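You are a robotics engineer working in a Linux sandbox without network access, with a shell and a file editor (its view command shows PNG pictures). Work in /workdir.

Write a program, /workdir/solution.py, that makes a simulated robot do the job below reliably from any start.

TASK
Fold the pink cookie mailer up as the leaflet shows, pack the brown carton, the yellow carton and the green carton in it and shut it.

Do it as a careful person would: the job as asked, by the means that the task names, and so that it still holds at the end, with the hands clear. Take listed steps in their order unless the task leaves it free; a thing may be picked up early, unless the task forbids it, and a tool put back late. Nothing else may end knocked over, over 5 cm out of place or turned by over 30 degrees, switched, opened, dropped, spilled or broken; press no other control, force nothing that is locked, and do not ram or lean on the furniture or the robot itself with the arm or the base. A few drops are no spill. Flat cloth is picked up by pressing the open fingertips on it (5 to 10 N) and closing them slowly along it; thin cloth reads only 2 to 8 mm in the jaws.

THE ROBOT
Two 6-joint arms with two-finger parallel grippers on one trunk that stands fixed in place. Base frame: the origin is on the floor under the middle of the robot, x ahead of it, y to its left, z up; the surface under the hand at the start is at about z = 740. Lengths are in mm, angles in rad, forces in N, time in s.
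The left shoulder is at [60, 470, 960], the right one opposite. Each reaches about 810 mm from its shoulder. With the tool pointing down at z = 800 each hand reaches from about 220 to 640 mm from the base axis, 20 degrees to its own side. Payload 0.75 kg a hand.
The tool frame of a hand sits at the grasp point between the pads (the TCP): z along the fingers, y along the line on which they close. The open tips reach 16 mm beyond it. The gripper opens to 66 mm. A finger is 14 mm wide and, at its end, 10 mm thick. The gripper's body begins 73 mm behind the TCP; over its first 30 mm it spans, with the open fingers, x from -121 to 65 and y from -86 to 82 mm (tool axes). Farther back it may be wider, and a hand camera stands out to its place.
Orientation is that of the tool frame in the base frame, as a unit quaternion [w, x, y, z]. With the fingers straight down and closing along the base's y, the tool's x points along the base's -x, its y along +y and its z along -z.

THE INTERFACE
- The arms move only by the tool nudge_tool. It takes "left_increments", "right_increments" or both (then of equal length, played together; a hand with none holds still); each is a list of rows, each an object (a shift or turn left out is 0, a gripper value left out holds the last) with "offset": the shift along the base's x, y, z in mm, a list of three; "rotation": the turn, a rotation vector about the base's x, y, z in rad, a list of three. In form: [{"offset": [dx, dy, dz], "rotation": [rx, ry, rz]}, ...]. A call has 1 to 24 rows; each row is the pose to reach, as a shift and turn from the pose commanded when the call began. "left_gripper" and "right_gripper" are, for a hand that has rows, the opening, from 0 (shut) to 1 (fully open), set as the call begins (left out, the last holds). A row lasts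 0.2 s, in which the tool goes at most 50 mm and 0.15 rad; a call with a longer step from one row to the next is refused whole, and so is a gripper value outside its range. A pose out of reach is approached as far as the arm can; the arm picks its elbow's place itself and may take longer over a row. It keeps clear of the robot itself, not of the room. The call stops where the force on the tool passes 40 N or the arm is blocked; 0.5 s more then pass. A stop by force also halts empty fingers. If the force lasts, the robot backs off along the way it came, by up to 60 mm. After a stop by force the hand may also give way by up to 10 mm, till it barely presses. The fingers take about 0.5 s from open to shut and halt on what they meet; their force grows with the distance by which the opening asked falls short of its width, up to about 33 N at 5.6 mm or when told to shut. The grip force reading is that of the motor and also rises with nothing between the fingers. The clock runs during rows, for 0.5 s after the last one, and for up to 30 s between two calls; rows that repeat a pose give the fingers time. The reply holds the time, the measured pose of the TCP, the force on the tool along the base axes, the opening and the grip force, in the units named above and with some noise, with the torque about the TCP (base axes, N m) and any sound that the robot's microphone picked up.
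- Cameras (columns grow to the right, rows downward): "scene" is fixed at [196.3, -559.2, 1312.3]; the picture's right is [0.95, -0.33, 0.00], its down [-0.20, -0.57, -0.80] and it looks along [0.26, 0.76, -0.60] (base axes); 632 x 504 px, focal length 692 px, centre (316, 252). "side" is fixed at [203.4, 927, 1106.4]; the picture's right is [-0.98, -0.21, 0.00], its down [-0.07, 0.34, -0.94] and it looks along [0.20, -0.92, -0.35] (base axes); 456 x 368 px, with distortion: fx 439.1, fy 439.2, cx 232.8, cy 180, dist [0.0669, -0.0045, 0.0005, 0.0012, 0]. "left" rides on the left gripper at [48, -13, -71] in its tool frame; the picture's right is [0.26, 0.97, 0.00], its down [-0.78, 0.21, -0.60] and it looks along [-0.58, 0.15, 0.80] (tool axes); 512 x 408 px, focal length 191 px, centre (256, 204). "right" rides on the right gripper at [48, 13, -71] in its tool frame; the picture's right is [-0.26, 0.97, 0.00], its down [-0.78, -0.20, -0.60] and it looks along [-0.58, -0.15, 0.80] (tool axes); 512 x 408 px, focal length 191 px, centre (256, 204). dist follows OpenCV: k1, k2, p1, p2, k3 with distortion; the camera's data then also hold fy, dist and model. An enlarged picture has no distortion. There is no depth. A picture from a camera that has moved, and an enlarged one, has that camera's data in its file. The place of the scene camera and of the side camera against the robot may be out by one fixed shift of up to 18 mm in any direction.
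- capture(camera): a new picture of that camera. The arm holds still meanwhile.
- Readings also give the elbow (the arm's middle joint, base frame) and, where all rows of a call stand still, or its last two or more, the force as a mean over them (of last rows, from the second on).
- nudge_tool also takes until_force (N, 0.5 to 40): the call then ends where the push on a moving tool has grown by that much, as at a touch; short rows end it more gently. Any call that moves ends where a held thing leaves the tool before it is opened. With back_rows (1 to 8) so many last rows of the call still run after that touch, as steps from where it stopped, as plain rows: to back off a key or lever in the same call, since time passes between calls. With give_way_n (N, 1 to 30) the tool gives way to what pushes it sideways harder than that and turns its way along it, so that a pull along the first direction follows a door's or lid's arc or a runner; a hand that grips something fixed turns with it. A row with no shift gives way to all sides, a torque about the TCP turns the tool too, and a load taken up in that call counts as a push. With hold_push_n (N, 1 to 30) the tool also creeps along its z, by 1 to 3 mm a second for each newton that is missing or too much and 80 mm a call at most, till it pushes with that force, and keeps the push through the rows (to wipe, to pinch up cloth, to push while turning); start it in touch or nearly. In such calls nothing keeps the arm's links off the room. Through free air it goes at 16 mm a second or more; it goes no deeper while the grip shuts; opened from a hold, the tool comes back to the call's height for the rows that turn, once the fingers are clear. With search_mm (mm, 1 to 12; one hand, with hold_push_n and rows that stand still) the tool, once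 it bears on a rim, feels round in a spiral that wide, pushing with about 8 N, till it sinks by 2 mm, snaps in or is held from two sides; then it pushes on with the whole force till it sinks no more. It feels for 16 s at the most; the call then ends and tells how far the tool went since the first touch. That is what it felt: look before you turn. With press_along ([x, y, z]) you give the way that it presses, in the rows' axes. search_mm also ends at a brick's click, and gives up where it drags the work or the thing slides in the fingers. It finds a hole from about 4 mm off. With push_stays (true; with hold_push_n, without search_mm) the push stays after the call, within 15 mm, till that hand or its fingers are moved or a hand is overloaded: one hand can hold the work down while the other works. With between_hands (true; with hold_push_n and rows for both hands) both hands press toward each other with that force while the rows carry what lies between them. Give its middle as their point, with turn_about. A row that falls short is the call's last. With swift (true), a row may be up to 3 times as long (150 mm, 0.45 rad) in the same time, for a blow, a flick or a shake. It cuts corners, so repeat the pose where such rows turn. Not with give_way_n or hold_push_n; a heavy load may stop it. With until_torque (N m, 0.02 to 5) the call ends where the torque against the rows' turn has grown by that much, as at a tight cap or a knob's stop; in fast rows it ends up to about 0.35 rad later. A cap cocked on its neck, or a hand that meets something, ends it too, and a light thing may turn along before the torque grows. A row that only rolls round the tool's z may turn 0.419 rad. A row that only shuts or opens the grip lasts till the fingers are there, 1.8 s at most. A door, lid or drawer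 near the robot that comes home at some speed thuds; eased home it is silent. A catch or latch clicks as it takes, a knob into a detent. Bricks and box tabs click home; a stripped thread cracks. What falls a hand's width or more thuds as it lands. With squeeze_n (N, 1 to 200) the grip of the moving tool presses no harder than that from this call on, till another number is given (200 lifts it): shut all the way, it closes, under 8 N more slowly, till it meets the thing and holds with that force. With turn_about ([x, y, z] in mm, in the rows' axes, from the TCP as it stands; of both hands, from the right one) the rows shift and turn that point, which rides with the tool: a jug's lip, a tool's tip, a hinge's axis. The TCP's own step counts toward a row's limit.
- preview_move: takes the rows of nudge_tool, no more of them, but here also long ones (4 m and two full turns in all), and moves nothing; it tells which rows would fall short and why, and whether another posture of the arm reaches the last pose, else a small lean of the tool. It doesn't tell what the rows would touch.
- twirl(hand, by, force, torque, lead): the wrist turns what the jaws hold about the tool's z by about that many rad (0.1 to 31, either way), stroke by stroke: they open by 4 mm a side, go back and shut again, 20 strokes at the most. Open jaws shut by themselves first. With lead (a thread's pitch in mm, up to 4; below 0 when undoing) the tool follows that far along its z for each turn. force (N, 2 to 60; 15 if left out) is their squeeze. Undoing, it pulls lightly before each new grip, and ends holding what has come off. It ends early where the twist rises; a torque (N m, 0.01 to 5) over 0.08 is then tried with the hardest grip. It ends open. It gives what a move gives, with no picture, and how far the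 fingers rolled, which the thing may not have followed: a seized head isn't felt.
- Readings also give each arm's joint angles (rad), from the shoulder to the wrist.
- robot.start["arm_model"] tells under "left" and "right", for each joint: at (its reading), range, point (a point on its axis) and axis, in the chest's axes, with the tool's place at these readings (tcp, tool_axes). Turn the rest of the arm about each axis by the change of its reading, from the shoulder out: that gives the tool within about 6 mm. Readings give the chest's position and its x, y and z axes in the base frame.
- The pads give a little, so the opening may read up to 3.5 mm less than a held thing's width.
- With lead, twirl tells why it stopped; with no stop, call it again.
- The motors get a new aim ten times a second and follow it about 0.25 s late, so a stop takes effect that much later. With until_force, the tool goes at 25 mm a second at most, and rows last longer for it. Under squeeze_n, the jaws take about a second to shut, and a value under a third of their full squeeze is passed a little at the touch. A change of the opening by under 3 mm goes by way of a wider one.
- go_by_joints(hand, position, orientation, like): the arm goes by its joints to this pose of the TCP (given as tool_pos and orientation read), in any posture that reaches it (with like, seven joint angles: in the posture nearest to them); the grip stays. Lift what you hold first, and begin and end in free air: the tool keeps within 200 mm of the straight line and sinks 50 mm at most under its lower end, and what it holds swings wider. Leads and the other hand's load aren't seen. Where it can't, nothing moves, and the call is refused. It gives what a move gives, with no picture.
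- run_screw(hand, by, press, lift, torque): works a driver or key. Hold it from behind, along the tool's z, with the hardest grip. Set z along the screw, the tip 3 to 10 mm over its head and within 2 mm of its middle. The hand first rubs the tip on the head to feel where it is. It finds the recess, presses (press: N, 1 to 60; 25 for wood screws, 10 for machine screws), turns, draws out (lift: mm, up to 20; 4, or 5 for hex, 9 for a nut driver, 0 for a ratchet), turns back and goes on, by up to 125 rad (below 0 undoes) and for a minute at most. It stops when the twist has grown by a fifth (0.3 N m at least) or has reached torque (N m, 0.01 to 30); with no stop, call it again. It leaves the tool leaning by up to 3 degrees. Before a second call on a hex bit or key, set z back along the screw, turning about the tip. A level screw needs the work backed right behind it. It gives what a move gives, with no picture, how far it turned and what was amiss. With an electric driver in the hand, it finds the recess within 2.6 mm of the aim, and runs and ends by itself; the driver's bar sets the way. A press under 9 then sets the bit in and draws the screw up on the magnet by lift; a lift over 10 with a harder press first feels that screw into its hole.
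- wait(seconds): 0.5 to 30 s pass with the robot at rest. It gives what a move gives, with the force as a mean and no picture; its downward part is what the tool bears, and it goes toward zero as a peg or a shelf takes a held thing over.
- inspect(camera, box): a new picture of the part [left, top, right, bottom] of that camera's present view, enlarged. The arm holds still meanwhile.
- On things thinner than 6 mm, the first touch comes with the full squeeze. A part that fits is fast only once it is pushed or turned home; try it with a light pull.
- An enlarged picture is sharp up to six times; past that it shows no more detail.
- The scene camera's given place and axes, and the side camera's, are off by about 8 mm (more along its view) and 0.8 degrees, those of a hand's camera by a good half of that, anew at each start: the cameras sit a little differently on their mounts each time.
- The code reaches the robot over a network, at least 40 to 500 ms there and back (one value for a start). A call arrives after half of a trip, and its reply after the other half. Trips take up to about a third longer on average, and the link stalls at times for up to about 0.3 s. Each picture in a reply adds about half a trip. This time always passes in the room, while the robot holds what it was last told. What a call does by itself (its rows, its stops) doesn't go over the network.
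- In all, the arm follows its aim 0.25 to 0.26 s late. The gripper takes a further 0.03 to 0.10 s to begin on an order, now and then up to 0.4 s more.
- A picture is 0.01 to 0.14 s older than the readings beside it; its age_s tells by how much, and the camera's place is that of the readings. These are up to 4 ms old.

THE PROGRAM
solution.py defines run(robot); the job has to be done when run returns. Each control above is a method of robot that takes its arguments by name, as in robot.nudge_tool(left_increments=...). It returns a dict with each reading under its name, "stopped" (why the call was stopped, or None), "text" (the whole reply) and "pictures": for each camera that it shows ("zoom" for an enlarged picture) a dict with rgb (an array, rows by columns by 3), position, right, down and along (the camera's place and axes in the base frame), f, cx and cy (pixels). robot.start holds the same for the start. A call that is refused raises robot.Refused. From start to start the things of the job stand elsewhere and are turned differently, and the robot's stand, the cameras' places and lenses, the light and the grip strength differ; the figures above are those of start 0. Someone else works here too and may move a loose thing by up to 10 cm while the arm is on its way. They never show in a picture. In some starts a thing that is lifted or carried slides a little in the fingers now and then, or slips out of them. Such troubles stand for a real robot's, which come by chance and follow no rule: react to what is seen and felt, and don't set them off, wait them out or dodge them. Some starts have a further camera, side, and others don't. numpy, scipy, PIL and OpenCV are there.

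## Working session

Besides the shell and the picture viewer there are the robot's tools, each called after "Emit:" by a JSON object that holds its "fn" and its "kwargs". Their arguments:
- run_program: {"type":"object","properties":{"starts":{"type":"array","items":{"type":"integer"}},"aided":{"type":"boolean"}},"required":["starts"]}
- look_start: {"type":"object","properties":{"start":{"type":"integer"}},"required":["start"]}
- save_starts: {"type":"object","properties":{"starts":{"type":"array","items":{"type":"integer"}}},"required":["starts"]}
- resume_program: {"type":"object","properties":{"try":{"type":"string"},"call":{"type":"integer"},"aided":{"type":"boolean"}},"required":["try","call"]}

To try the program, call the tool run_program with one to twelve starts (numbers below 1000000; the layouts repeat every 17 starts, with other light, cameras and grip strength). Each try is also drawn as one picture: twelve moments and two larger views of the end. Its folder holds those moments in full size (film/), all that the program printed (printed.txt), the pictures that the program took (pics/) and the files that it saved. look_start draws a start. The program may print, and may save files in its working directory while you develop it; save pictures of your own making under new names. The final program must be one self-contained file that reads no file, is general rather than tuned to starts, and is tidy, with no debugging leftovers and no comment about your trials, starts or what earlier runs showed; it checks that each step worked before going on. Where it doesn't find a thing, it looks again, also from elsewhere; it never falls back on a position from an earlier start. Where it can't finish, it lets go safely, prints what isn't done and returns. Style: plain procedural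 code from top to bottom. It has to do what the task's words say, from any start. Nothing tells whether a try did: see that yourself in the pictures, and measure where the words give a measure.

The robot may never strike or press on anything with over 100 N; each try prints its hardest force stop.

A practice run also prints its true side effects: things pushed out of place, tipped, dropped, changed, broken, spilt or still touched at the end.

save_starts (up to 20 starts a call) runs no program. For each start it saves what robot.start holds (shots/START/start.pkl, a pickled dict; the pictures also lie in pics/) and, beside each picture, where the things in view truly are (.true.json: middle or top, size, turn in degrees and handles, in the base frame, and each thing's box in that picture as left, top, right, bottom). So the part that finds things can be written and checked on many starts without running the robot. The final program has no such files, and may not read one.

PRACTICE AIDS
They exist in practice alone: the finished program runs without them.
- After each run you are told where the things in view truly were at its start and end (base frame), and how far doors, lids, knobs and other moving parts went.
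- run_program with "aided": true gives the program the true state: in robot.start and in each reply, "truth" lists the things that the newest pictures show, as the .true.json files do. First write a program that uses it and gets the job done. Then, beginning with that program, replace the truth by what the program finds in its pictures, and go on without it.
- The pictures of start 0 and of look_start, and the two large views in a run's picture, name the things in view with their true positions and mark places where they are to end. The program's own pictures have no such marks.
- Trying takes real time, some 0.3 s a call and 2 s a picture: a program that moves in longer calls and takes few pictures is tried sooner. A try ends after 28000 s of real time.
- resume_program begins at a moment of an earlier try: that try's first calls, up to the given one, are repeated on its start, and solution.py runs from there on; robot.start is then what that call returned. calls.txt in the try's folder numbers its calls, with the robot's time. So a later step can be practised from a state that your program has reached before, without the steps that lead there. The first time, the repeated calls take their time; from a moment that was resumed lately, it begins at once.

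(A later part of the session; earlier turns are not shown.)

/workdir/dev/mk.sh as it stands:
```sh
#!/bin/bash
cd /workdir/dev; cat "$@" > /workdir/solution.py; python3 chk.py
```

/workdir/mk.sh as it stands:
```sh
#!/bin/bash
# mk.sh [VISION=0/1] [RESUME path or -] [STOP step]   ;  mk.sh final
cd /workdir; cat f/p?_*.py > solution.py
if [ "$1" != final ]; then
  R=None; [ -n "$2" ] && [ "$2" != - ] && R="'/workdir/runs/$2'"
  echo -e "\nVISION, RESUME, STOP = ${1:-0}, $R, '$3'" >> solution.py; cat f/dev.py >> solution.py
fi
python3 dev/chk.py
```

```bash
cd /workdir && cat f/p1_arms.py && ./mk.sh 0
```

```text
"""Folds the pink cookie mailer, packs the three cartons in it and shuts it.

The program looks at the mailer, takes the next step that it still needs, and looks again.

Lengths are in mm, forces in N, angles in degrees and joint angles in rad. The mailer's frame
stands on the table under the middle of its floor: u toward the lid, v to the left, z up.
A waypoint is (place of the TCP, tool axes, force to exert), all in the base frame.
"""
import collections
import itertools
import math
import re
from types import SimpleNamespace

import cv2
import numpy as np
from scipy.optimize import least_squares
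from scipy.spatial.transform import Rotation

HANDS = ("left", "right")
SIDE = {"left": 1, "right": -1}
OTHER = {"left": "right", "right": "left"}
TABLE = 740.0
OPEN = 66.0
UP = np.array([0.0, 0.0, 1.0])
ZERO = np.zeros(3)
TIP = np.array([0.0, 0.0, 14.0])
FINGERS_DOWN = np.diag([-1.0, 1.0, -1.0])

job = SimpleNamespace()
arms = {hand: SimpleNamespace() for hand in HANDS}


class Trouble(Exception):
    """A step can't go on as planned."""


def need(ok, why):
    if not ok:
        raise Trouble(why)


# ---------------------------------------------------------------- geometry

def vec(*values):
    return np.array(values, float)


def norm(v):
    return float(np.linalg.norm(v))


def sin(angle):
    return math.sin(math.radians(angle))


def cos(angle):
    return math.cos(math.radians(angle))


def wrap(angle, period=360):
    return (angle + period / 2) % period - period / 2


def rotation(v):
    x, y, z = v
    angle = math.sqrt(x * x + y * y + z * z) + 1e-12
    k = np.array([[0, -z, y], [z, 0, -x], [-y, x, 0]]) / angle
    return np.eye(3) + math.sin(angle) * k + (1 - math.cos(angle)) * k @ k


def rotvec(axes):
    return Rotation.from_matrix(axes).as_rotvec()


def rx(angle):
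    return rotation([math.radians(angle), 0, 0])


def ry(angle):
    return rotation([0, math.radians(angle), 0])


def rz(angle):
    return rotation([0, 0, math.radians(angle)])


def tool_axes(hand, back, out, roll):
    """Fingers down, rolled, then the wrist leant out to its own side and back from the robot."""
    return ry(back) @ rx(-SIDE[hand] * out) @ rz(SIDE[hand] * roll) @ FINGERS_DOWN


def tip_corner(axes, toward):
    """The corner of the shut fingertips that leads in a direction, in tool axes."""
    x, y, _ = toward @ axes
    return vec(7 * np.sign(x) * (abs(x) > 0.03), 9.7 * np.sign(y) * (abs(y) > 0.03), 14)


# ---------------------------------------------------------------- the arms

JOINTS = [0, 1, 3, 4, 5, 6]
FRICTION = vec(3.2, 8.3, 7.3, 3.5, 4.3, 3) * 1e-3    # rad by which a joint trails its command
SAG = vec(0, 3.1, 2.6, 14, 9, 0) * 1e-3              # rad per N m of the arm's own weight
GIVE = vec(8, 3.5, 3.5, 8, 6.5, 15) * 1e-6           # rad per N mm of outer load
MASSES = vec(0.8, 0.35, 0.4, 0.12, 0.55)


def chain(hand, q):
    """The TCP, the tool axes, and each joint's axis and point, at these joint angles."""
    at, axes, points, tcp, tool = arms[hand].model
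    turn, shift = np.eye(3), job.chest
    joint_axes, joint_points = [], []
    for angle, axis, point in zip(q - at, axes, points):
        joint_axes.append(turn @ axis)
        joint_points.append(turn @ point + shift)
        step = rotation(axis * angle)
        shift = shift + turn @ (point - step @ point)
        turn = turn @ step
    return turn @ tcp + shift, turn @ tool, np.array(joint_axes), np.array(joint_points)


def jacobian(hand, q):
    place, axes, joint_axes, points = chain(hand, q)
    return place, axes, np.vstack([np.cross(joint_axes, place - points).T, joint_axes.T])


def slack(hand, q):
    """How far a command has to lead the joints: against weight, and either way against friction."""
    place, axes, joint_axes, points = chain(hand, q)
    centres = np.vstack([(points[1:4] + points[2:5]) / 2, points[5], place + axes @ vec(-12, 0, -115)])
    torque = np.zeros(6)
    for j in range(1, 6):
        lever = centres[j - 1:] - points[j]
        moment = joint_axes[j, 0] * lever[:, 1] - joint_axes[j, 1] * lever[:, 0]
        torque[j] = moment @ MASSES[j - 1:] * 9.81e-3
    return SAG * torque, FRICTION + vec(0, 1.6e-3 * abs(torque[1]), 0, 0, 0, 0)


def true_pose(hand, q, fix=None):
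    """Where the tool truly is. fix: offsets of the joints, the camera's mount and the shoulder."""
    fix = arms[hand].fix if fix is None else fix
    place, axes = chain(hand, q + fix[:6])[:2]
    return place + fix[12:], axes


def joints_for(hand, place, axes, q):
    """The joint readings, near q, at which the tool truly has this pose."""
    fix = arms[hand].fix
    q = q + fix[:6]
    for _ in range(40):
        now, now_axes, jac = jacobian(hand, q)
        error = np.r_[place - fix[12:] - now, 200 * rotvec(axes @ now_axes.T)]
        if norm(error) < 0.02:
            break
        jac[3:] *= 200
        step = np.linalg.solve(jac.T @ jac + 10 * np.eye(6), jac.T @ error)
        q = q + step * min(1, 0.4 / np.abs(step).max())
        q[2] = max(q[2], 0.12)
    return q - fix[:6]


def posture(hand, place, axes):
    """Joint readings for a pose, elbow bent and wrist not flipped; None if it is out of reach."""
    arm = arms[hand]
    x, y, _ = place - job.chest - arm.model[2][0]
    heading = -SIDE[hand] * math.atan2(y, x)
    upright = vec(heading, 0.3, 1.5, 0, 1.35, heading)
    for seed in (arm.q, None):
        seed = joints_for(hand, place, FINGERS_DOWN, upright) if seed is None else seed
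        q = joints_for(hand, place, axes, seed)
        if q[4] < 0:
            flipped = q * vec(1, 1, 1, 1, -1, 1) + vec(0, 0, 0, math.pi, 0, math.pi)
            q = joints_for(hand, place, axes, flipped)
        q = wrap(q, 2 * math.pi)
        inside = (q > arm.limits[:, 0] + 0.05).all() and (q < arm.limits[:, 1] - 0.03).all()
        if inside and q[2] > 0.25 and q[4] > 0 and norm(true_pose(hand, q)[0] - place) < 0.2:
            return q
    return None


def read_joints(hand):
    return np.array(job.reading[hand + "_joint angles"])[JOINTS]


def read_pose(hand):
    w, x, y, z = job.reading[hand + "_orientation"]
    return np.array(job.reading[hand + "_tool_pos"], float), Rotation.from_quat([x, y, z, w]).as_matrix()


def measured(hand):
    return true_pose(hand, read_joints(hand))


def width(hand):
    return job.reading[hand + "_grip_width"]


def call(control, **arguments):
    try:
        reply = getattr(job.robot, control)(**arguments)
    except job.robot.Refused as refusal:
        raise Trouble(f"{control} was refused: {refusal}")
    if "left_tool_pos" in reply:
        job.reading = reply
        job.clicks += "click" in reply["text"]
    return reply


def take_up_from_here():
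    """Goes on from the poses that the hands stand in; what they are commanded to is no longer known well."""
    for hand, arm in arms.items():
        arm.q, arm.aim = read_joints(hand), (*measured(hand), ZERO)
        arm.lead, arm.bend, arm.lost = np.zeros(6), np.zeros(6), True


def regain(hand):
    """A move by the joints to where the hand is makes its command known again."""
    arm = arms[hand]
    q = arm.q + slack(hand, arm.q)[0]
    place, axes = chain(hand, q)[:2]
    x, y, z, w = Rotation.from_matrix(axes).as_quat()
    try:
        call("go_by_joints", hand=hand, position=place.tolist(), orientation=[w, x, y, z],
             like=np.insert(q, 2, 0).tolist())
        arm.sent, arm.offset, arm.lost = (place, axes), UP.copy(), False
    except Trouble as trouble:
        print(trouble)


def set_up(robot):
    job.robot, job.reading, job.clicks = robot, robot.start, 0
    job.chest = np.array(robot.start["chest position"], float)
    job.cameras = dict(robot.start["pictures"])
    for hand, arm in arms.items():
        model = robot.start["arm_model"][hand]
        axes = np.array(model["axis"])[JOINTS]
        left, _, right = np.linalg.svd(np.array(model["tool_axes"]).T)
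        arm.model = (np.array(model["at"])[JOINTS], axes / np.linalg.norm(axes, axis=1)[:, None],
                     np.array(model["point"])[JOINTS], np.array(model["tcp"]), left @ right)
        arm.limits = np.array(model["range"])[JOINTS]
        place, tool = read_pose(hand)
        camera = job.cameras[hand]
        arm.mount = (tool.T @ (camera["position"] - place), camera_axes(camera) @ tool)
        arm.sent, arm.fix, arm.offset, arm.opening = (place, tool), np.zeros(15), UP.copy(), OPEN
    take_up_from_here()
    for arm in arms.values():
        arm.lost = False


# ---------------------------------------------------------------- moving

def line(start, end, step=30, count=None, turn=0.12):
    """Waypoints from one to another, the first left out."""
    (p0, a0, f0), (p1, a1, f1) = start, end
    spin = rotvec(a1 @ a0.T)
    length = norm(p1 - p0) + 0.7 * norm(f1 - f0)
    count = count or max(1, math.ceil(length / step), math.ceil(norm(spin) / turn))
    return [(p0 + (p1 - p0) * k, rotation(spin * k) @ a0, f0 + (f1 - f0) * k)
            for k in np.arange(1, count + 1) / count]


def through(hand, waypoints, step):
    path, last = [], arms[hand].aim
    for waypoint in waypoints if isinstance(waypoints, list) else [waypoints]:
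        path += line(last, waypoint, step)
        last = waypoint
    return path


def commands(hand, path):
    """Poses to command so that the soft arm follows a path, and whether it ends with a slow move."""
    arm, poses = arms[hand], []
    bent, travel = arm.q + arm.bend, np.zeros(6)
    for place, axes, force in path:
        arm.q = joints_for(hand, place + arm.offset, axes, arm.q)
        arm.bend = GIVE * (jacobian(hand, arm.q)[2].T @ np.r_[force, np.cross(axes @ TIP, force)])
        step = arm.q + arm.bend - bent
        bent = bent + step
        arm.lead = np.clip(arm.lead + step / 0.0015, -1, 1)
        sag, friction = slack(hand, arm.q)
        command = np.clip(bent + sag + friction * arm.lead, *(arm.limits + (0.015, -0.015)).T)
        poses.append((*chain(hand, command)[:2], ZERO))
        travel = np.where(travel * step >= 0, travel + step, step)
        if norm(place - arm.aim[0]) > 0.5:
            arm.heading = (place - arm.aim[0]) / norm(place - arm.aim[0])
        arm.aim = place, axes, force
    return poses, np.abs(step).max() < 0.02 and (np.abs(travel[:3]) > 0.002).any()


def send(rows, grips, options):
    """Plays rows of commanded poses in calls of the length allowed; returns why it stopped, if it did."""
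    for first in range(0, max(map(len, rows.values())), 24):
        arguments = dict(options)
        for hand, poses in rows.items():
            place, axes = arms[hand].sent
            arguments[hand + "_increments"] = [
                {"offset": (p - place).tolist(), "rotation": rotvec(a @ axes.T).tolist()}
                for p, a, _ in poses[first:first + 24]]
            if hand in grips:
                arguments[hand + "_gripper"] = grips[hand] / OPEN
        reply = call("nudge_tool", **arguments)
        if reply["stopped"]:
            for hand, arm in arms.items():
                arm.sent = read_pose(hand)
            return reply["stopped"]
        short = re.search(r"\w+ hand out of reach.*?row (\d+)", reply["text"])
        for hand, poses in rows.items():
            arms[hand].sent = poses[first:first + (int(short[1]) if short else 24)][-1][:2]
        if short:
            return short[0]
    return None


def play(paths, grips=None, free=False, again=True, **options):
    """Moves the hands along their paths together. free: they touch nothing, so what is missed is learnt."""
    grips = grips or {}
    count = max(map(len, paths.values()))
    paths = {hand: path + [path[-1]] * (count - len(path)) for hand, path in paths.items()}
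    plans = {hand: commands(hand, path) for hand, path in paths.items()}
    rows = {hand: [(*arms[hand].sent, ZERO)] for hand in paths}
    for i in range(count):
        parts = max(len(line(rows[hand][-1], plans[hand][0][i], 48, turn=0.145)) for hand in paths)
        for hand in paths:
            rows[hand] += line(rows[hand][-1], plans[hand][0][i], count=parts)
    for hand, opening in grips.items():
        arms[hand].opening = opening
    stopped = send({hand: poses[1:] for hand, poses in rows.items()}, grips, options)
    if stopped:
        rest = {hand: paths.get(hand, [arms[hand].aim]) for hand in HANDS}
        take_up_from_here()
        need(again and "left the tool" in stopped and not job.carrying, stopped)
        misses = [sum(norm(paths[hand][i][0] - measured(hand)[0]) for hand in paths) for i in range(count)]
        done = int(np.argmin(misses))
        rest = {hand: path[min(done, len(path) - 1):] + path[-1:] for hand, path in rest.items()}
        return play(rest, grips, False, False, **options)
    for hand, (_, slow) in plans.items():
        arm = arms[hand]
        if free and not arm.aim[2].any():
            miss = arm.aim[0] - measured(hand)[0]
            arm.lost |= norm(miss) > 14
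            arm.offset = np.clip(arm.offset + 0.5 * slow * np.clip(miss, -4, 4), -12, 12)
    return job.reading


def move(hand, waypoints, step=30, grip=None, **options):
    return play({hand: through(hand, waypoints, step)}, {} if grip is None else {hand: grip}, **options)


def move_both(waypoints, step, **options):
    return play({hand: through(hand, waypoints[hand], step) for hand in HANDS}, **options)


def set_grip(hand, opening, **options):
    return play({hand: [arms[hand].aim]}, {hand: opening}, **options)


def swing(goals, grips=None):
    """Takes hands through free air to their goals, all joints turning evenly."""
    paths = {}
    for hand, goal in goals.items():
        if arms[hand].lost:
            regain(hand)
        start, end = arms[hand].q, posture(hand, *goal[:2])
        need(end is not None, f"the {hand} hand can't reach {np.round(goal[0])}")
        probe = [(*true_pose(hand, start + (end - start) * k), ZERO) for k in np.linspace(0, 1, 7)]
        pace = max(max(norm(b[0] - a[0]) / 44, norm(rotvec(b[1] @ a[1].T)) / 0.13)
                   for a, b in zip(probe, probe[1:]))
        count = max(1, math.ceil(6 * pace), math.ceil(np.abs(end - start).max() / 0.16))
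        paths[hand] = [(*true_pose(hand, start + (end - start) * k), ZERO)
                       for k in np.arange(1, count + 1) / count]
    play(paths, grips, free=True)


def settle(hand):
    """Comes up to the aim again from the same side, with the command corrected, till the tool is on it."""
    arm = arms[hand]
    place, axes, _ = arm.aim
    for _ in range(2):
        miss = place - measured(hand)[0]
        if norm(miss) < 1.6:
            break
        arm.offset = np.clip(arm.offset + 0.8 * miss, -14, 14)
        play({hand: [(place - back * arm.heading, axes, ZERO) for back in (8, 8, 4, 1.5, 0)]})


def dwell(seconds):
    """A crease that is held bent for a while springs back less."""
    call("wait", seconds=seconds)


def shifted(waypoint, u=0, v=0, z=0, back=0):
    """A waypoint without force, shifted along the mailer's axes and back along the fingers."""
    place, axes, _ = waypoint
    return place + job.axes @ vec(u, v, z) - back * axes[:, 2], axes, ZERO


def pressing(waypoint, force):
    return waypoint[0], waypoint[1], -force * UP
```

Emit:
{"fn": "run_program", "kwargs": {"starts": [17,18,19,20,23,24,27,28], "aided": true}}

```text
start 17: the program ran to its end; ended at 1177 s after 650 calls; force stops 0; side effects: none; picture: runs/111_start17/film.png
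truly, at the start (base frame, mm): pink cookie mailer middle [286.0, 252.0, 741.0], turned -81.0 degrees; brown carton middle [331.0, -70.0, 754.0], turned 148.0 degrees; pink cookie mailer inside top [290.0, 253.0, 743.0], turned -81.0 degrees; yellow carton middle [350.0, -159.0, 754.0], turned 72.0 degrees; green carton middle [485.0, -68.0, 754.0], turned -68.0 degrees; pink cookie mailer right inner wall middle [316.0, 69.0, 741.0], turned to -0.0 degrees (shut 90.0, open 0.0); pink cookie mailer right wall top middle [311.0, 100.0, 741.0], turned to -0.0 degrees (shut 90.0, open 0.0); pink cookie mailer right outer wall middle [306.0, 131.0, 741.0], turned to -0.0 degrees (shut 90.0, open 0.0); pink cookie mailer right front ear middle [226.0, 128.0, 741.0], turned to -0.0 degrees (shut 90.0, open 0.0); pink cookie mailer right back ear middle [382.0, 154.0, 741.0], turned to 0.0 degrees (shut 90.0, open 0.0); pink cookie mailer back wall middle [365.0, 266.0, 741.0], turned to -0.0 degrees (shut 90.0, open 0.0); pink cookie mailer left back ear middle [345.0, 376.0, 741.0], turned to 0.0 degrees (shut 90.0, open 0.0); pink cookie mailer lid middle [443.0, 278.0, 741.0], turned to -0.0 degrees (shut 90.0, open 0.0); pink cookie mailer front wall middle [207.0, 239.0, 741.0], turned to 0.0 degrees (shut 90.0, open 0.0); pink cookie mailer left outer wall middle [266.0, 373.0, 741.0], turned to -0.0 degrees (shut 90.0, open 0.0); pink cookie mailer right lid wing middle [460.0, 177.0, 741.0], turned to 0.0 degrees (shut 90.0, open 0.0)
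truly, at the end (base frame, mm): pink cookie mailer middle [376.0, 12.0, 741.0], turned -104.0 degrees; brown carton middle [392.0, 53.0, 757.0], turned -105.0 degrees; pink cookie mailer inside top [379.0, 11.0, 743.0], turned -104.0 degrees; yellow carton middle [375.0, -34.0, 757.0], turned 75.0 degrees; green carton middle [384.0, 5.0, 757.0], turned -104.0 degrees; pink cookie mailer tuck flap middle [343.0, 21.0, 873.0], turned to 67.8 degrees (shut 90.0, open 0.0); pink cookie mailer right lid wing middle [359.0, -65.0, 827.0], turned to 97.1 degrees (shut 90.0, open 0.0); pink cookie mailer left lid wing middle [399.0, 88.0, 827.0], turned to 97.2 degrees (shut 90.0, open 0.0); pink cookie mailer right wall top middle [353.0, -75.0, 800.0], turned to 85.0 degrees (shut 90.0, open 0.0); pink cookie mailer lid middle [395.0, 7.0, 840.0], turned to 35.2 degrees (shut 90.0, open 0.0); pink cookie mailer left wall top middle [398.0, 100.0, 800.0], turned to 83.0 degrees (shut 90.0, open 0.0); pink cookie mailer left front ear middle [367.0, 108.0, 772.0], turned to 89.4 degrees (shut 90.0, open 0.0); pink cookie mailer right front ear middle [321.0, -67.0, 772.0], turned to 89.4 degrees (shut 90.0, open 0.0); pink cookie mailer right outer wall middle [352.0, -78.0, 771.0], turned to 89.5 degrees (shut 90.0, open 0.0); pink cookie mailer right inner wall middle [354.0, -71.0, 772.0], turned to 94.3 degrees (shut 90.0, open 0.0); pink cookie mailer left inner wall middle [397.0, 96.0, 772.0], turned to 96.2 degrees (shut 90.0, open 0.0)
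truly, parts that move: pink cookie mailer right inner wall turns from 90 (shut) to 0 (open) degrees: -0 at the start, -0 to 111.4 on the way, 94.3 at the end; pink cookie mailer right wall top turns from 90 (shut) to 0 (open) degrees: -0 at the start, -0.1 to 89 on the way, 85 at the end; pink cookie mailer right outer wall turns from 90 (shut) to 0 (open) degrees: -0 at the start, -2.1 to 90.5 on the way, 89.5 at the end; pink cookie mailer right front ear turns from 90 (shut) to 0 (open) degrees: -0 at the start, -14.2 to 146.8 on the way, 89.4 at the end; pink cookie mailer right back ear turns from 90 (shut) to 0 (open) degrees: 0 at the start, -3.9 to 145.1 on the way, 89.5 at the end; pink cookie mailer back wall turns from 90 (shut) to 0 (open) degrees: -0 at the start, -0 to 91.3 on the way, 91.3 at the end; pink cookie mailer left back ear turns from 90 (shut) to 0 (open) degrees: 0 at the start, 0 to 142 on the way, 89.5 at the end; pink cookie mailer lid turns from 90 (shut) to 0 (open) degrees: -0 at the start, -10.7 to 64.3 on the way, 35.2 at the end
cal 45 132.7 [290.1 255.2   9.3] ['scene', 'side'] off [4.1 3.2] 0.3
112 t265  [290 255   9] > slide_blank
131 t299  [317 147  23] > rfb
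204 t443 front=39 back=71 [392  20   5] > crease_front
222 t488 front=85 lfe=-4 [408  26  14] > fold_ears left
252 t552 back=75 lfe=83 lbe=84 lt=3 [379  17   0] > fold_ears right
281 t613 rfe=85 rbe=84 [375  21   0] > shut_side left
    52:89/51(b84 f83) 9:69/111 0:81/98
343 t697 back=84 lfe=92 lbe=91 lo=92 lt=89 li=89 [370  22   1] > shut_side right
    52:89/50(b83 f90) 9:71/109 0:84/95
398 t777 front=90 rfe=91 rbe=90 ro=89 rt=88 ri=91 [377  19  -1] > pack brown
   420 held [ 8.9 47.2 28. ] tilt 1 tip [ 4.2 47.5 32. ] w38.9 slide -2
436 t834  [377  19  -1] > pack yellow
   456 held [ 10.  -44.9  30. ] tilt 1 tip [  5.9 -44.6  31. ] w39.0 slide -2
472 t884  [376  19   0] > pack green
   493 held [11.3 -1.6 32. ] tilt 0 tip [ 8.8 -0.9 33.3] w38.7 slide -5
503 t926  [376  23   0] > fold_flaps left
541 t999 tuck=55 lw=101 [376  22   0] > fold_flaps right
571 t1051 rw=99 ri=96 [388   3  -8] > lower_lid
585 t1078 back=91 lid=25 ri=88 [388   2 -12] > lead_tuck_in
608 t1113 lid=29 tuck=68 [385   2 -14] > lead_tuck_in
629 t1145 tuck=65 [384   3 -16] > lead_tuck_in
650 t1176 front=83 lid=32 lw=105 ri=92 [380  15 -14] > lead_tuck_in
END 650 t1176 real 01:06+2146 pics 210 cpu 32 | front=83 back=93 lid=32 tuck=66 lfe=90 lbe=90 lw=105 lo=93 lt=88 li=89 rfe=90 rbe=90 rw=97 ro=89 rt=89 ri=92 [380.5  15.5 -14.5]

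start 18: the program ran to its end; ended at 1069 s after 622 calls; force stops 0; side effects: none; picture: runs/111_start18/film.png
truly, at the start (base frame, mm): pink cookie mailer middle [309.0, 154.0, 741.0], turned -75.0 degrees; brown carton middle [279.0, -114.0, 754.0], turned -33.0 degrees; pink cookie mailer inside top [313.0, 155.0, 743.0], turned -75.0 degrees; yellow carton middle [332.0, -209.0, 754.0], turned 101.0 degrees; green carton middle [393.0, -110.0, 754.0], turned -100.0 degrees; pink cookie mailer right inner wall middle [356.0, -27.0, 741.0], turned to -0.0 degrees (shut 90.0, open 0.0); pink cookie mailer back wall middle [387.0, 174.0, 741.0], turned to -0.0 degrees (shut 90.0, open 0.0); pink cookie mailer front wall middle [231.0, 133.0, 741.0], turned to 0.0 degrees (shut 90.0, open 0.0); pink cookie mailer right wall top middle [348.0, 4.0, 741.0], turned to -0.0 degrees (shut 90.0, open 0.0); pink cookie mailer right outer wall middle [340.0, 35.0, 741.0], turned to -0.0 degrees (shut 90.0, open 0.0); pink cookie mailer right back ear middle [414.0, 65.0, 741.0], turned to 0.0 degrees (shut 90.0, open 0.0); pink cookie mailer left outer wall middle [278.0, 272.0, 741.0], turned to -0.0 degrees (shut 90.0, open 0.0); blue clover disc middle [398.0, -386.0, 760.0], turned -90.0 degrees; pink cookie mailer right front ear middle [261.0, 25.0, 741.0], turned to -0.0 degrees (shut 90.0, open 0.0); pink cookie mailer left back ear middle [357.0, 282.0, 741.0], turned to 0.0 degrees (shut 90.0, open 0.0); pink cookie mailer lid middle [463.0, 194.0, 741.0], turned to -0.0 degrees (shut 90.0, open 0.0)
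truly, at the end (base frame, mm): pink cookie mailer middle [387.0, -1.0, 741.0], turned -102.0 degrees; brown carton middle [398.0, 44.0, 757.0], turned 78.0 degrees; pink cookie mailer inside top [391.0, -2.0, 743.0], turned -102.0 degrees; yellow carton middle [383.0, -50.0, 757.0], turned -101.0 degrees; green carton middle [393.0, -5.0, 757.0], turned 80.0 degrees; orange star disc middle [318.0, -386.0, 760.0], turned -90.0 degrees; blue clover disc middle [398.0, -386.0, 760.0], turned -90.0 degrees; yellow flower disc middle [238.0, -386.0, 760.0], turned -90.0 degrees; wooden disc rest middle [318.0, -386.0, 749.0], turned -90.0 degrees; clear press barrel middle [448.0, -466.0, 787.0], turned -90.0 degrees; red press knob middle [493.0, -386.0, 754.0], turned -90.0 degrees; press foot ring middle [278.0, -511.0, 752.0], turned -90.0 degrees; pink cookie mailer right wall top middle [369.0, -89.0, 800.0], turned to 89.1 degrees (shut 90.0, open 0.0); pink cookie mailer left wall top middle [405.0, 87.0, 800.0], turned to 88.9 degrees (shut 90.0, open 0.0); pink cookie mailer left front ear middle [373.0, 94.0, 771.0], turned to 89.4 degrees (shut 90.0, open 0.0); pink cookie mailer right outer wall middle [368.0, -93.0, 771.0], turned to 89.5 degrees (shut 90.0, open 0.0)
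truly, parts that move: pink cookie mailer right inner wall turns from 90 (shut) to 0 (open) degrees: -0 at the start, -0 to 110.8 on the way, 90.2 at the end; pink cookie mailer back wall turns from 90 (shut) to 0 (open) degrees: -0 at the start, -0 to 91.3 on the way, 91.3 at the end; pink cookie mailer front wall turns from 90 (shut) to 0 (open) degrees: 0 at the start, -13.4 to 142.8 on the way, 83.5 at the end; pink cookie mailer right wall top turns from 90 (shut) to 0 (open) degrees: -0 at the start, -0.2 to 97.4 on the way, 89.1 at the end; pink cookie mailer right outer wall turns from 90 (shut) to 0 (open) degrees: -0 at the start, -2.2 to 90.4 on the way, 89.5 at the end; pink cookie mailer right back ear turns from 90 (shut) to 0 (open) degrees: 0 at the start, -3.4 to 141.3 on the way, 89.4 at the end; pink cookie mailer left outer wall turns from 90 (shut) to 0 (open) degrees: -0 at the start, -0.3 to 90.5 on the way, 89.5 at the end; pink cookie mailer right front ear turns from 90 (shut) to 0 (open) degrees: -0 at the start, -13.3 to 147 on the way, 89.4 at the end
cal 48 112.2 [307.1 154.2  14.8] ['scene', 'side'] off [-1.9  0.2] -0.2
   54 yellow seen None true [ 328.7 -208.9  190.8] z 754.0 tilt 0
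   75 yellow seen None true [ 283.5 -254.8  179.8] z 754.0 tilt 0
   95 yellow seen None true [ 283.5 -254.8  179.8] z 754.0 tilt 0
   114 yellow seen None true [ 283.5 -254.8  179.8] z 754.0 tilt 0
114 t225  [307 154  15] > slide_blank
   133 yellow seen None true [ 283.5 -254.8  179.8] z 754.0 tilt 0
133 t257  [318 137  24] > rfb
208 t398 front=37 back=70 [394  22   7] > crease_front
   226 track True lfe -1/-14
226 t441 front=85 [411  26  15] > fold_ears left
   238 track True lfe -3/-14
256 t502 back=74 lfe=89 lbe=84 rfe=-3 [378  20   0] > fold_ears right
285 t562 rfe=86 rbe=84 [379  21   0] > shut_side left
    52:97/42(b86 f85) 9:69/111 0:94/85
339 t631 back=85 lbe=90 lo=89 lt=89 li=90 [374  21   1] > shut_side right
   396 yellow seen None true [ 283.5 -254.8  179.8] z 754.0 tilt 0
    52:97/38(b85 f89) 9:70/110 0:87/92
396 t711 front=89 rfe=90 rbe=89 ro=92 rt=87 ri=90 [381  18   1] > pack brown
   419 held [ 1.9 45.1 31. ] tilt 1 tip [ 1.9 46.2 29.3] w38.6 slide 0
   435 yellow seen None true [ 283.5 -254.8  179.8] z 754.0 tilt 0
435 t767 li=93 rt=84 [381  21   0] > pack yellow
   458 held [  3.4 -46.4  29. ] tilt 0 tip [  0.7 -45.5  29.4] w39.0 slide 0
474 t822 li=89 [380  19   1] > pack green
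   496 held [ 6.7 -2.3 32. ] tilt 1 tip [ 7.6 -0.7 31.6] w38.5 slide -5
506 t867  [381  20   1] > fold_flaps left
544 t939 tuck=55 lw=99 lt=86 li=92 [381  15   1] > fold_flaps right
573 t988 rw=100 rt=88 [385   1  -8] > lower_lid
587 t1013 back=90 lid=26 [386  -4 -14] > lead_tuck_in
608 t1045 lid=65 tuck=101 [380   3 -12] > press_lid
The mailer is folded, packed and shut.
END 622 t1069 real 01:06+1993 pics 205 cpu 41 | front=84 back=91 lid=92 tuck=83 lfe=91 lbe=90 lw=102 lo=91 lt=89 li=90 rfe=89 rbe=90 rw=99 ro=90 rt=92 ri=90 [385.    1.6 -11.6]

start 19: the program ran to its end; ended at 1305 s after 658 calls; force stops 0; side effects: none; picture: runs/111_start19/film.png
truly, at the start (base frame, mm): pink cookie mailer middle [308.0, 140.0, 741.0], turned -82.0 degrees; brown carton middle [571.0, -67.0, 754.0], turned -69.0 degrees; pink cookie mailer inside top [312.0, 141.0, 743.0], turned -82.0 degrees; yellow carton middle [465.0, -67.0, 754.0], turned -70.0 degrees; green carton middle [393.0, -176.0, 754.0], turned -76.0 degrees; pink cookie mailer back wall middle [388.0, 151.0, 741.0], turned to -0.0 degrees (shut 90.0, open 0.0); pink cookie mailer left back ear middle [371.0, 262.0, 741.0], turned to 0.0 degrees (shut 90.0, open 0.0); pink cookie mailer lid middle [466.0, 162.0, 741.0], turned to -0.0 degrees (shut 90.0, open 0.0); pink cookie mailer left lid wing middle [452.0, 264.0, 741.0], turned to 0.0 degrees (shut 90.0, open 0.0); pink cookie mailer left outer wall middle [291.0, 261.0, 741.0], turned to -0.0 degrees (shut 90.0, open 0.0); pink cookie mailer right inner wall middle [334.0, -44.0, 741.0], turned to -0.0 degrees (shut 90.0, open 0.0); pink cookie mailer left wall top middle [286.0, 293.0, 741.0], turned to -0.0 degrees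 (shut 90.0, open 0.0); pink cookie mailer right back ear middle [402.0, 40.0, 741.0], turned to 0.0 degrees (shut 90.0, open 0.0); pink cookie mailer right wall top middle [329.0, -13.0, 741.0], turned to -0.0 degrees (shut 90.0, open 0.0); pink cookie mailer front wall middle [228.0, 129.0, 741.0], turned to 0.0 degrees (shut 90.0, open 0.0); pink cookie mailer right lid wing middle [480.0, 60.0, 741.0], turned to 0.0 degrees (shut 90.0, open 0.0)
truly, at the end (base frame, mm): pink cookie mailer middle [376.0, 23.0, 741.0], turned -106.0 degrees; brown carton middle [401.0, 74.0, 757.0], turned -106.0 degrees; pink cookie mailer inside top [380.0, 22.0, 743.0], turned -106.0 degrees; yellow carton middle [377.0, -24.0, 757.0], turned -105.0 degrees; green carton middle [383.0, 24.0, 757.0], turned 74.0 degrees; pink cookie mailer tuck flap middle [343.0, 32.0, 873.0], turned to 66.5 degrees (shut 90.0, open 0.0); pink cookie mailer right lid wing middle [358.0, -54.0, 827.0], turned to 97.8 degrees (shut 90.0, open 0.0); pink cookie mailer left lid wing middle [401.0, 98.0, 827.0], turned to 99.3 degrees (shut 90.0, open 0.0); pink cookie mailer right wall top middle [352.0, -64.0, 799.0], turned to 90.9 degrees (shut 90.0, open 0.0); pink cookie mailer lid middle [396.0, 18.0, 840.0], turned to 35.5 degrees (shut 90.0, open 0.0); pink cookie mailer left wall top middle [401.0, 110.0, 800.0], turned to 89.7 degrees (shut 90.0, open 0.0); pink cookie mailer left front ear middle [370.0, 118.0, 771.0], turned to 89.4 degrees (shut 90.0, open 0.0); pink cookie mailer right outer wall middle [351.0, -67.0, 771.0], turned to 89.5 degrees (shut 90.0, open 0.0); pink cookie mailer right front ear middle [321.0, -55.0, 771.0], turned to 89.4 degrees (shut 90.0, open 0.0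); pink cookie mailer right inner wall middle [353.0, -60.0, 771.0], turned to 88.4 degrees (shut 90.0, open 0.0); pink cookie mailer right back ear middle [379.0, -71.0, 769.0], turned to 89.4 degrees (shut 90.0, open 0.0)
truly, parts that move: pink cookie mailer back wall turns from 90 (shut) to 0 (open) degrees: -0 at the start, -0 to 92.7 on the way, 91.3 at the end; pink cookie mailer left back ear turns from 90 (shut) to 0 (open) degrees: 0 at the start, 0 to 145.1 on the way, 89.4 at the end; pink cookie mailer lid turns from 90 (shut) to 0 (open) degrees: -0 at the start, -7.4 to 66.2 on the way, 35.5 at the end; pink cookie mailer left lid wing turns from 90 (shut) to 0 (open) degrees: 0 at the start, 0 to 171.1 on the way, 99.3 at the end; pink cookie mailer left outer wall turns from 90 (shut) to 0 (open) degrees: -0 at the start, -0.1 to 90.4 on the way, 89.5 at the end; pink cookie mailer right inner wall turns from 90 (shut) to 0 (open) degrees: -0 at the start, -0 to 111.1 on the way, 88.4 at the end; pink cookie mailer left wall top turns from 90 (shut) to 0 (open) degrees: -0 at the start, -0 to 98.2 on the way, 89.7 at the end; pink cookie mailer right back ear turns from 90 (shut) to 0 (open) degrees: 0 at the start, -3.2 to 143.8 on the way, 89.4 at the end
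cal 47 121.5 [308.4 143.8   8.3] ['scene', 'side'] off [0.4 3.8] 0.3
115 t274  [308 144   8] > slide_blank
134 t310 lfe=3 [317 136  24] > rfb
207 t465 front=37 back=71 lfe=-4 [393  23   4] > crease_front
225 t514 front=85 [411  29  14] > fold_ears left
255 t585 lfe=87 lbe=85 [379  17   1] > fold_ears right
284 t651 rfe=91 rbe=85 [377  21   0] > shut_side left
    53:98/41(b88 f85) 9:70/110 0:90/89
342 t740 back=90 lfe=90 lbe=90 lo=89 lt=91 li=88 [379  23   0] > shut_side right
    52:99/37(b89 f90) 9:71/109 0:88/92
397 t832 front=90 rbe=90 ro=92 rt=87 ri=89 [383  19   0] > pack brown
   419 held [ 7.2 47.1 33. ] tilt 0 tip [ 3.  46.9 31.3] w38.7 slide -1
435 t898  [384  21  -1] > pack yellow
   457 held [ 10.4 -46.   28. ] tilt 0 tip [  9.2 -46.5  30.6] w38.9 slide -5
473 t957  [383  22   0] > pack green
   489 track True ro -2/90 FIX
   496 held [ 7.5 -4.1 34. ] tilt 1 tip [ 4.  -4.4 33.6] w39.0 slide 0
506 t1013  [383  12   1] > fold_flaps left
548 t1104 back=84 tuck=57 lw=101 li=91 [372  16   0] > fold_flaps right
576 t1156 rw=101 [384   9 -10] > lower_lid
590 t1186 back=91 lid=27 [384   5 -17] > lead_tuck_in
612 t1223 front=84 lid=33 tuck=67 [384  23 -17] > lead_tuck_in
635 t1263  [383  22 -18] > lead_tuck_in
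658 t1303  [379  28 -16] > lead_tuck_in
END 658 t1303 real 01:06+2255 pics 209 cpu 39 | front=84 back=93 lid=34 tuck=69 lfe=91 lbe=91 lw=104 lo=92 lt=91 li=91 rfe=90 rbe=89 rw=99 ro=90 rt=90 ri=91 [378.9  27.6 -15.5]

start 20: the program ran to its end; ended at 1176 s after 628 calls; force stops 0; side effects: none; picture: runs/111_start20/film.png
truly, at the start (base frame, mm): pink cookie mailer middle [344.0, 196.0, 741.0], turned -69.0 degrees; brown carton middle [339.0, -88.0, 754.0], turned 113.0 degrees; pink cookie mailer inside top [348.0, 197.0, 743.0], turned -69.0 degrees; yellow carton middle [408.0, -190.0, 754.0], turned -56.0 degrees; green carton middle [527.0, 6.0, 754.0], turned -98.0 degrees; pink cookie mailer right inner wall middle [410.0, 22.0, 741.0], turned to -0.0 degrees (shut 90.0, open 0.0); pink cookie mailer right wall top middle [399.0, 51.0, 741.0], turned to -0.0 degrees (shut 90.0, open 0.0); pink cookie mailer right front ear middle [310.0, 63.0, 741.0], turned to -0.0 degrees (shut 90.0, open 0.0); pink cookie mailer right outer wall middle [388.0, 81.0, 741.0], turned to -0.0 degrees (shut 90.0, open 0.0); pink cookie mailer right back ear middle [458.0, 119.0, 741.0], turned to 0.0 degrees (shut 90.0, open 0.0); pink cookie mailer left outer wall middle [301.0, 311.0, 741.0], turned to -0.0 degrees (shut 90.0, open 0.0); pink cookie mailer back wall middle [420.0, 224.0, 741.0], turned to -0.0 degrees (shut 90.0, open 0.0); pink cookie mailer left back ear middle [379.0, 329.0, 741.0], turned to 0.0 degrees (shut 90.0, open 0.0); pink cookie mailer front wall middle [269.0, 168.0, 741.0], turned to 0.0 degrees (shut 90.0, open 0.0); pink cookie mailer left wall top middle [290.0, 341.0, 741.0], turned to -0.0 degrees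 (shut 90.0, open 0.0); pink cookie mailer left front ear middle [231.0, 273.0, 741.0], turned to -0.0 degrees (shut 90.0, open 0.0)
truly, at the end (base frame, mm): pink cookie mailer middle [381.0, 5.0, 741.0], turned -99.0 degrees; brown carton middle [396.0, 42.0, 757.0], turned 82.0 degrees; pink cookie mailer inside top [385.0, 4.0, 743.0], turned -99.0 degrees; yellow carton middle [380.0, -46.0, 757.0], turned -96.0 degrees; green carton middle [387.0, -4.0, 757.0], turned -99.0 degrees; yellow flower disc middle [288.0, -336.0, 760.0], turned -90.0 degrees; orange star disc middle [368.0, -336.0, 760.0], turned -90.0 degrees; wooden disc rest middle [368.0, -336.0, 749.0], turned -90.0 degrees; blue clover disc middle [448.0, -336.0, 760.0], turned -90.0 degrees; press foot ring middle [328.0, -461.0, 752.0], turned -90.0 degrees; clear press barrel middle [498.0, -416.0, 787.0], turned -90.0 degrees; pink cookie mailer right wall top middle [367.0, -84.0, 800.0], turned to 86.2 degrees (shut 90.0, open 0.0); red press knob middle [543.0, -336.0, 754.0], turned -90.0 degrees; pink cookie mailer left wall top middle [394.0, 94.0, 800.0], turned to 88.6 degrees (shut 90.0, open 0.0); pink cookie mailer left front ear middle [362.0, 99.0, 771.0], turned to 89.4 degrees (shut 90.0, open 0.0); press plunger middle [498.0, -501.0, 785.0], turned -90.0 degrees
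truly, parts that move: pink cookie mailer right inner wall turns from 90 (shut) to 0 (open) degrees: -0 at the start, -0 to 110.8 on the way, 93 at the end; pink cookie mailer right wall top turns from 90 (shut) to 0 (open) degrees: -0 at the start, -0.2 to 99.2 on the way, 86.2 at the end; pink cookie mailer right front ear turns from 90 (shut) to 0 (open) degrees: -0 at the start, -9 to 145.3 on the way, 89.4 at the end; pink cookie mailer right outer wall turns from 90 (shut) to 0 (open) degrees: -0 at the start, -1.8 to 90.4 on the way, 89.5 at the end; pink cookie mailer right back ear turns from 90 (shut) to 0 (open) degrees: 0 at the start, -3.8 to 140.8 on the way, 89.5 at the end; pink cookie mailer left outer wall turns from 90 (shut) to 0 (open) degrees: -0 at the start, -0.4 to 90.5 on the way, 89.5 at the end; pink cookie mailer back wall turns from 90 (shut) to 0 (open) degrees: -0 at the start, -0 to 91.3 on the way, 91.3 at the end; pink cookie mailer left back ear turns from 90 (shut) to 0 (open) degrees: 0 at the start, 0 to 143.4 on the way, 89.4 at the end
cal 47 155.4 [348.5 195.6  20.3] ['scene', 'side'] off [ 4.5 -0.4] -0.7
114 t298  [349 196  20] > slide_blank
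134 t336  [320 140  24] > rfb
207 t478 front=36 back=70 [397  26   6] > crease_front
   225 track True lfe 1/-18 FIX
225 t522 front=84 lfe=-18 [417  30  15] > fold_ears left
256 t588 back=74 lfe=89 lbe=85 [378  13   0] > fold_ears right
286 t650 rfe=85 rbe=83 [379  24   0] > shut_side left
    53:92/50(b86 f84) 9:69/111 0:88/91
347 t730 back=88 lbe=90 lo=90 lt=90 li=89 [381  25  -1] > shut_side right
    53:99/32(b87 f90) 9:72/108 0:83/96
402 t810 front=89 rfe=90 rbe=90 ro=90 rt=90 ri=89 [383  23  -1] > pack brown
   423 held [ 6.9 45.8 30. ] tilt 1 tip [ 2.3 45.1 28.8] w39.0 slide 0
439 t864  [381  23  -1] > pack yellow
   460 held [  3.1 -44.8  29. ] tilt 0 tip [ -0.2 -43.2  30.4] w38.9 slide 2
476 t915  [381  23  -1] > pack green
   500 held [ 6.5  0.7 30. ] tilt 2 tip [ 6.8  1.5 31.4] w38.4 slide -5
510 t959  [383  30  -1] > fold_flaps left
551 t1037 back=84 tuck=55 lw=100 [376  17   0] > fold_flaps right
   564 track True front 104/89 FIX
579 t1090 rw=99 rt=86 [387   4  -7] > lower_lid
593 t1117 back=92 lid=24 [388  -3 -14] > lead_tuck_in
614 t1148 front=83 lid=66 tuck=98 [381   9  -9] > press_lid
The mailer is folded, packed and shut.
END 628 t1176 real 01:05+2150 pics 204 cpu 35 | front=83 back=91 lid=90 tuck=84 lfe=92 lbe=92 lw=101 lo=92 lt=87 li=87 rfe=93 rbe=92 rw=102 ro=93 rt=82 ri=89 [384.5   6.2  -9. ]

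start 23: the program ran to its end; ended at 1138 s after 660 calls; force stops 0; side effects: none; picture: runs/111_start23/film.png
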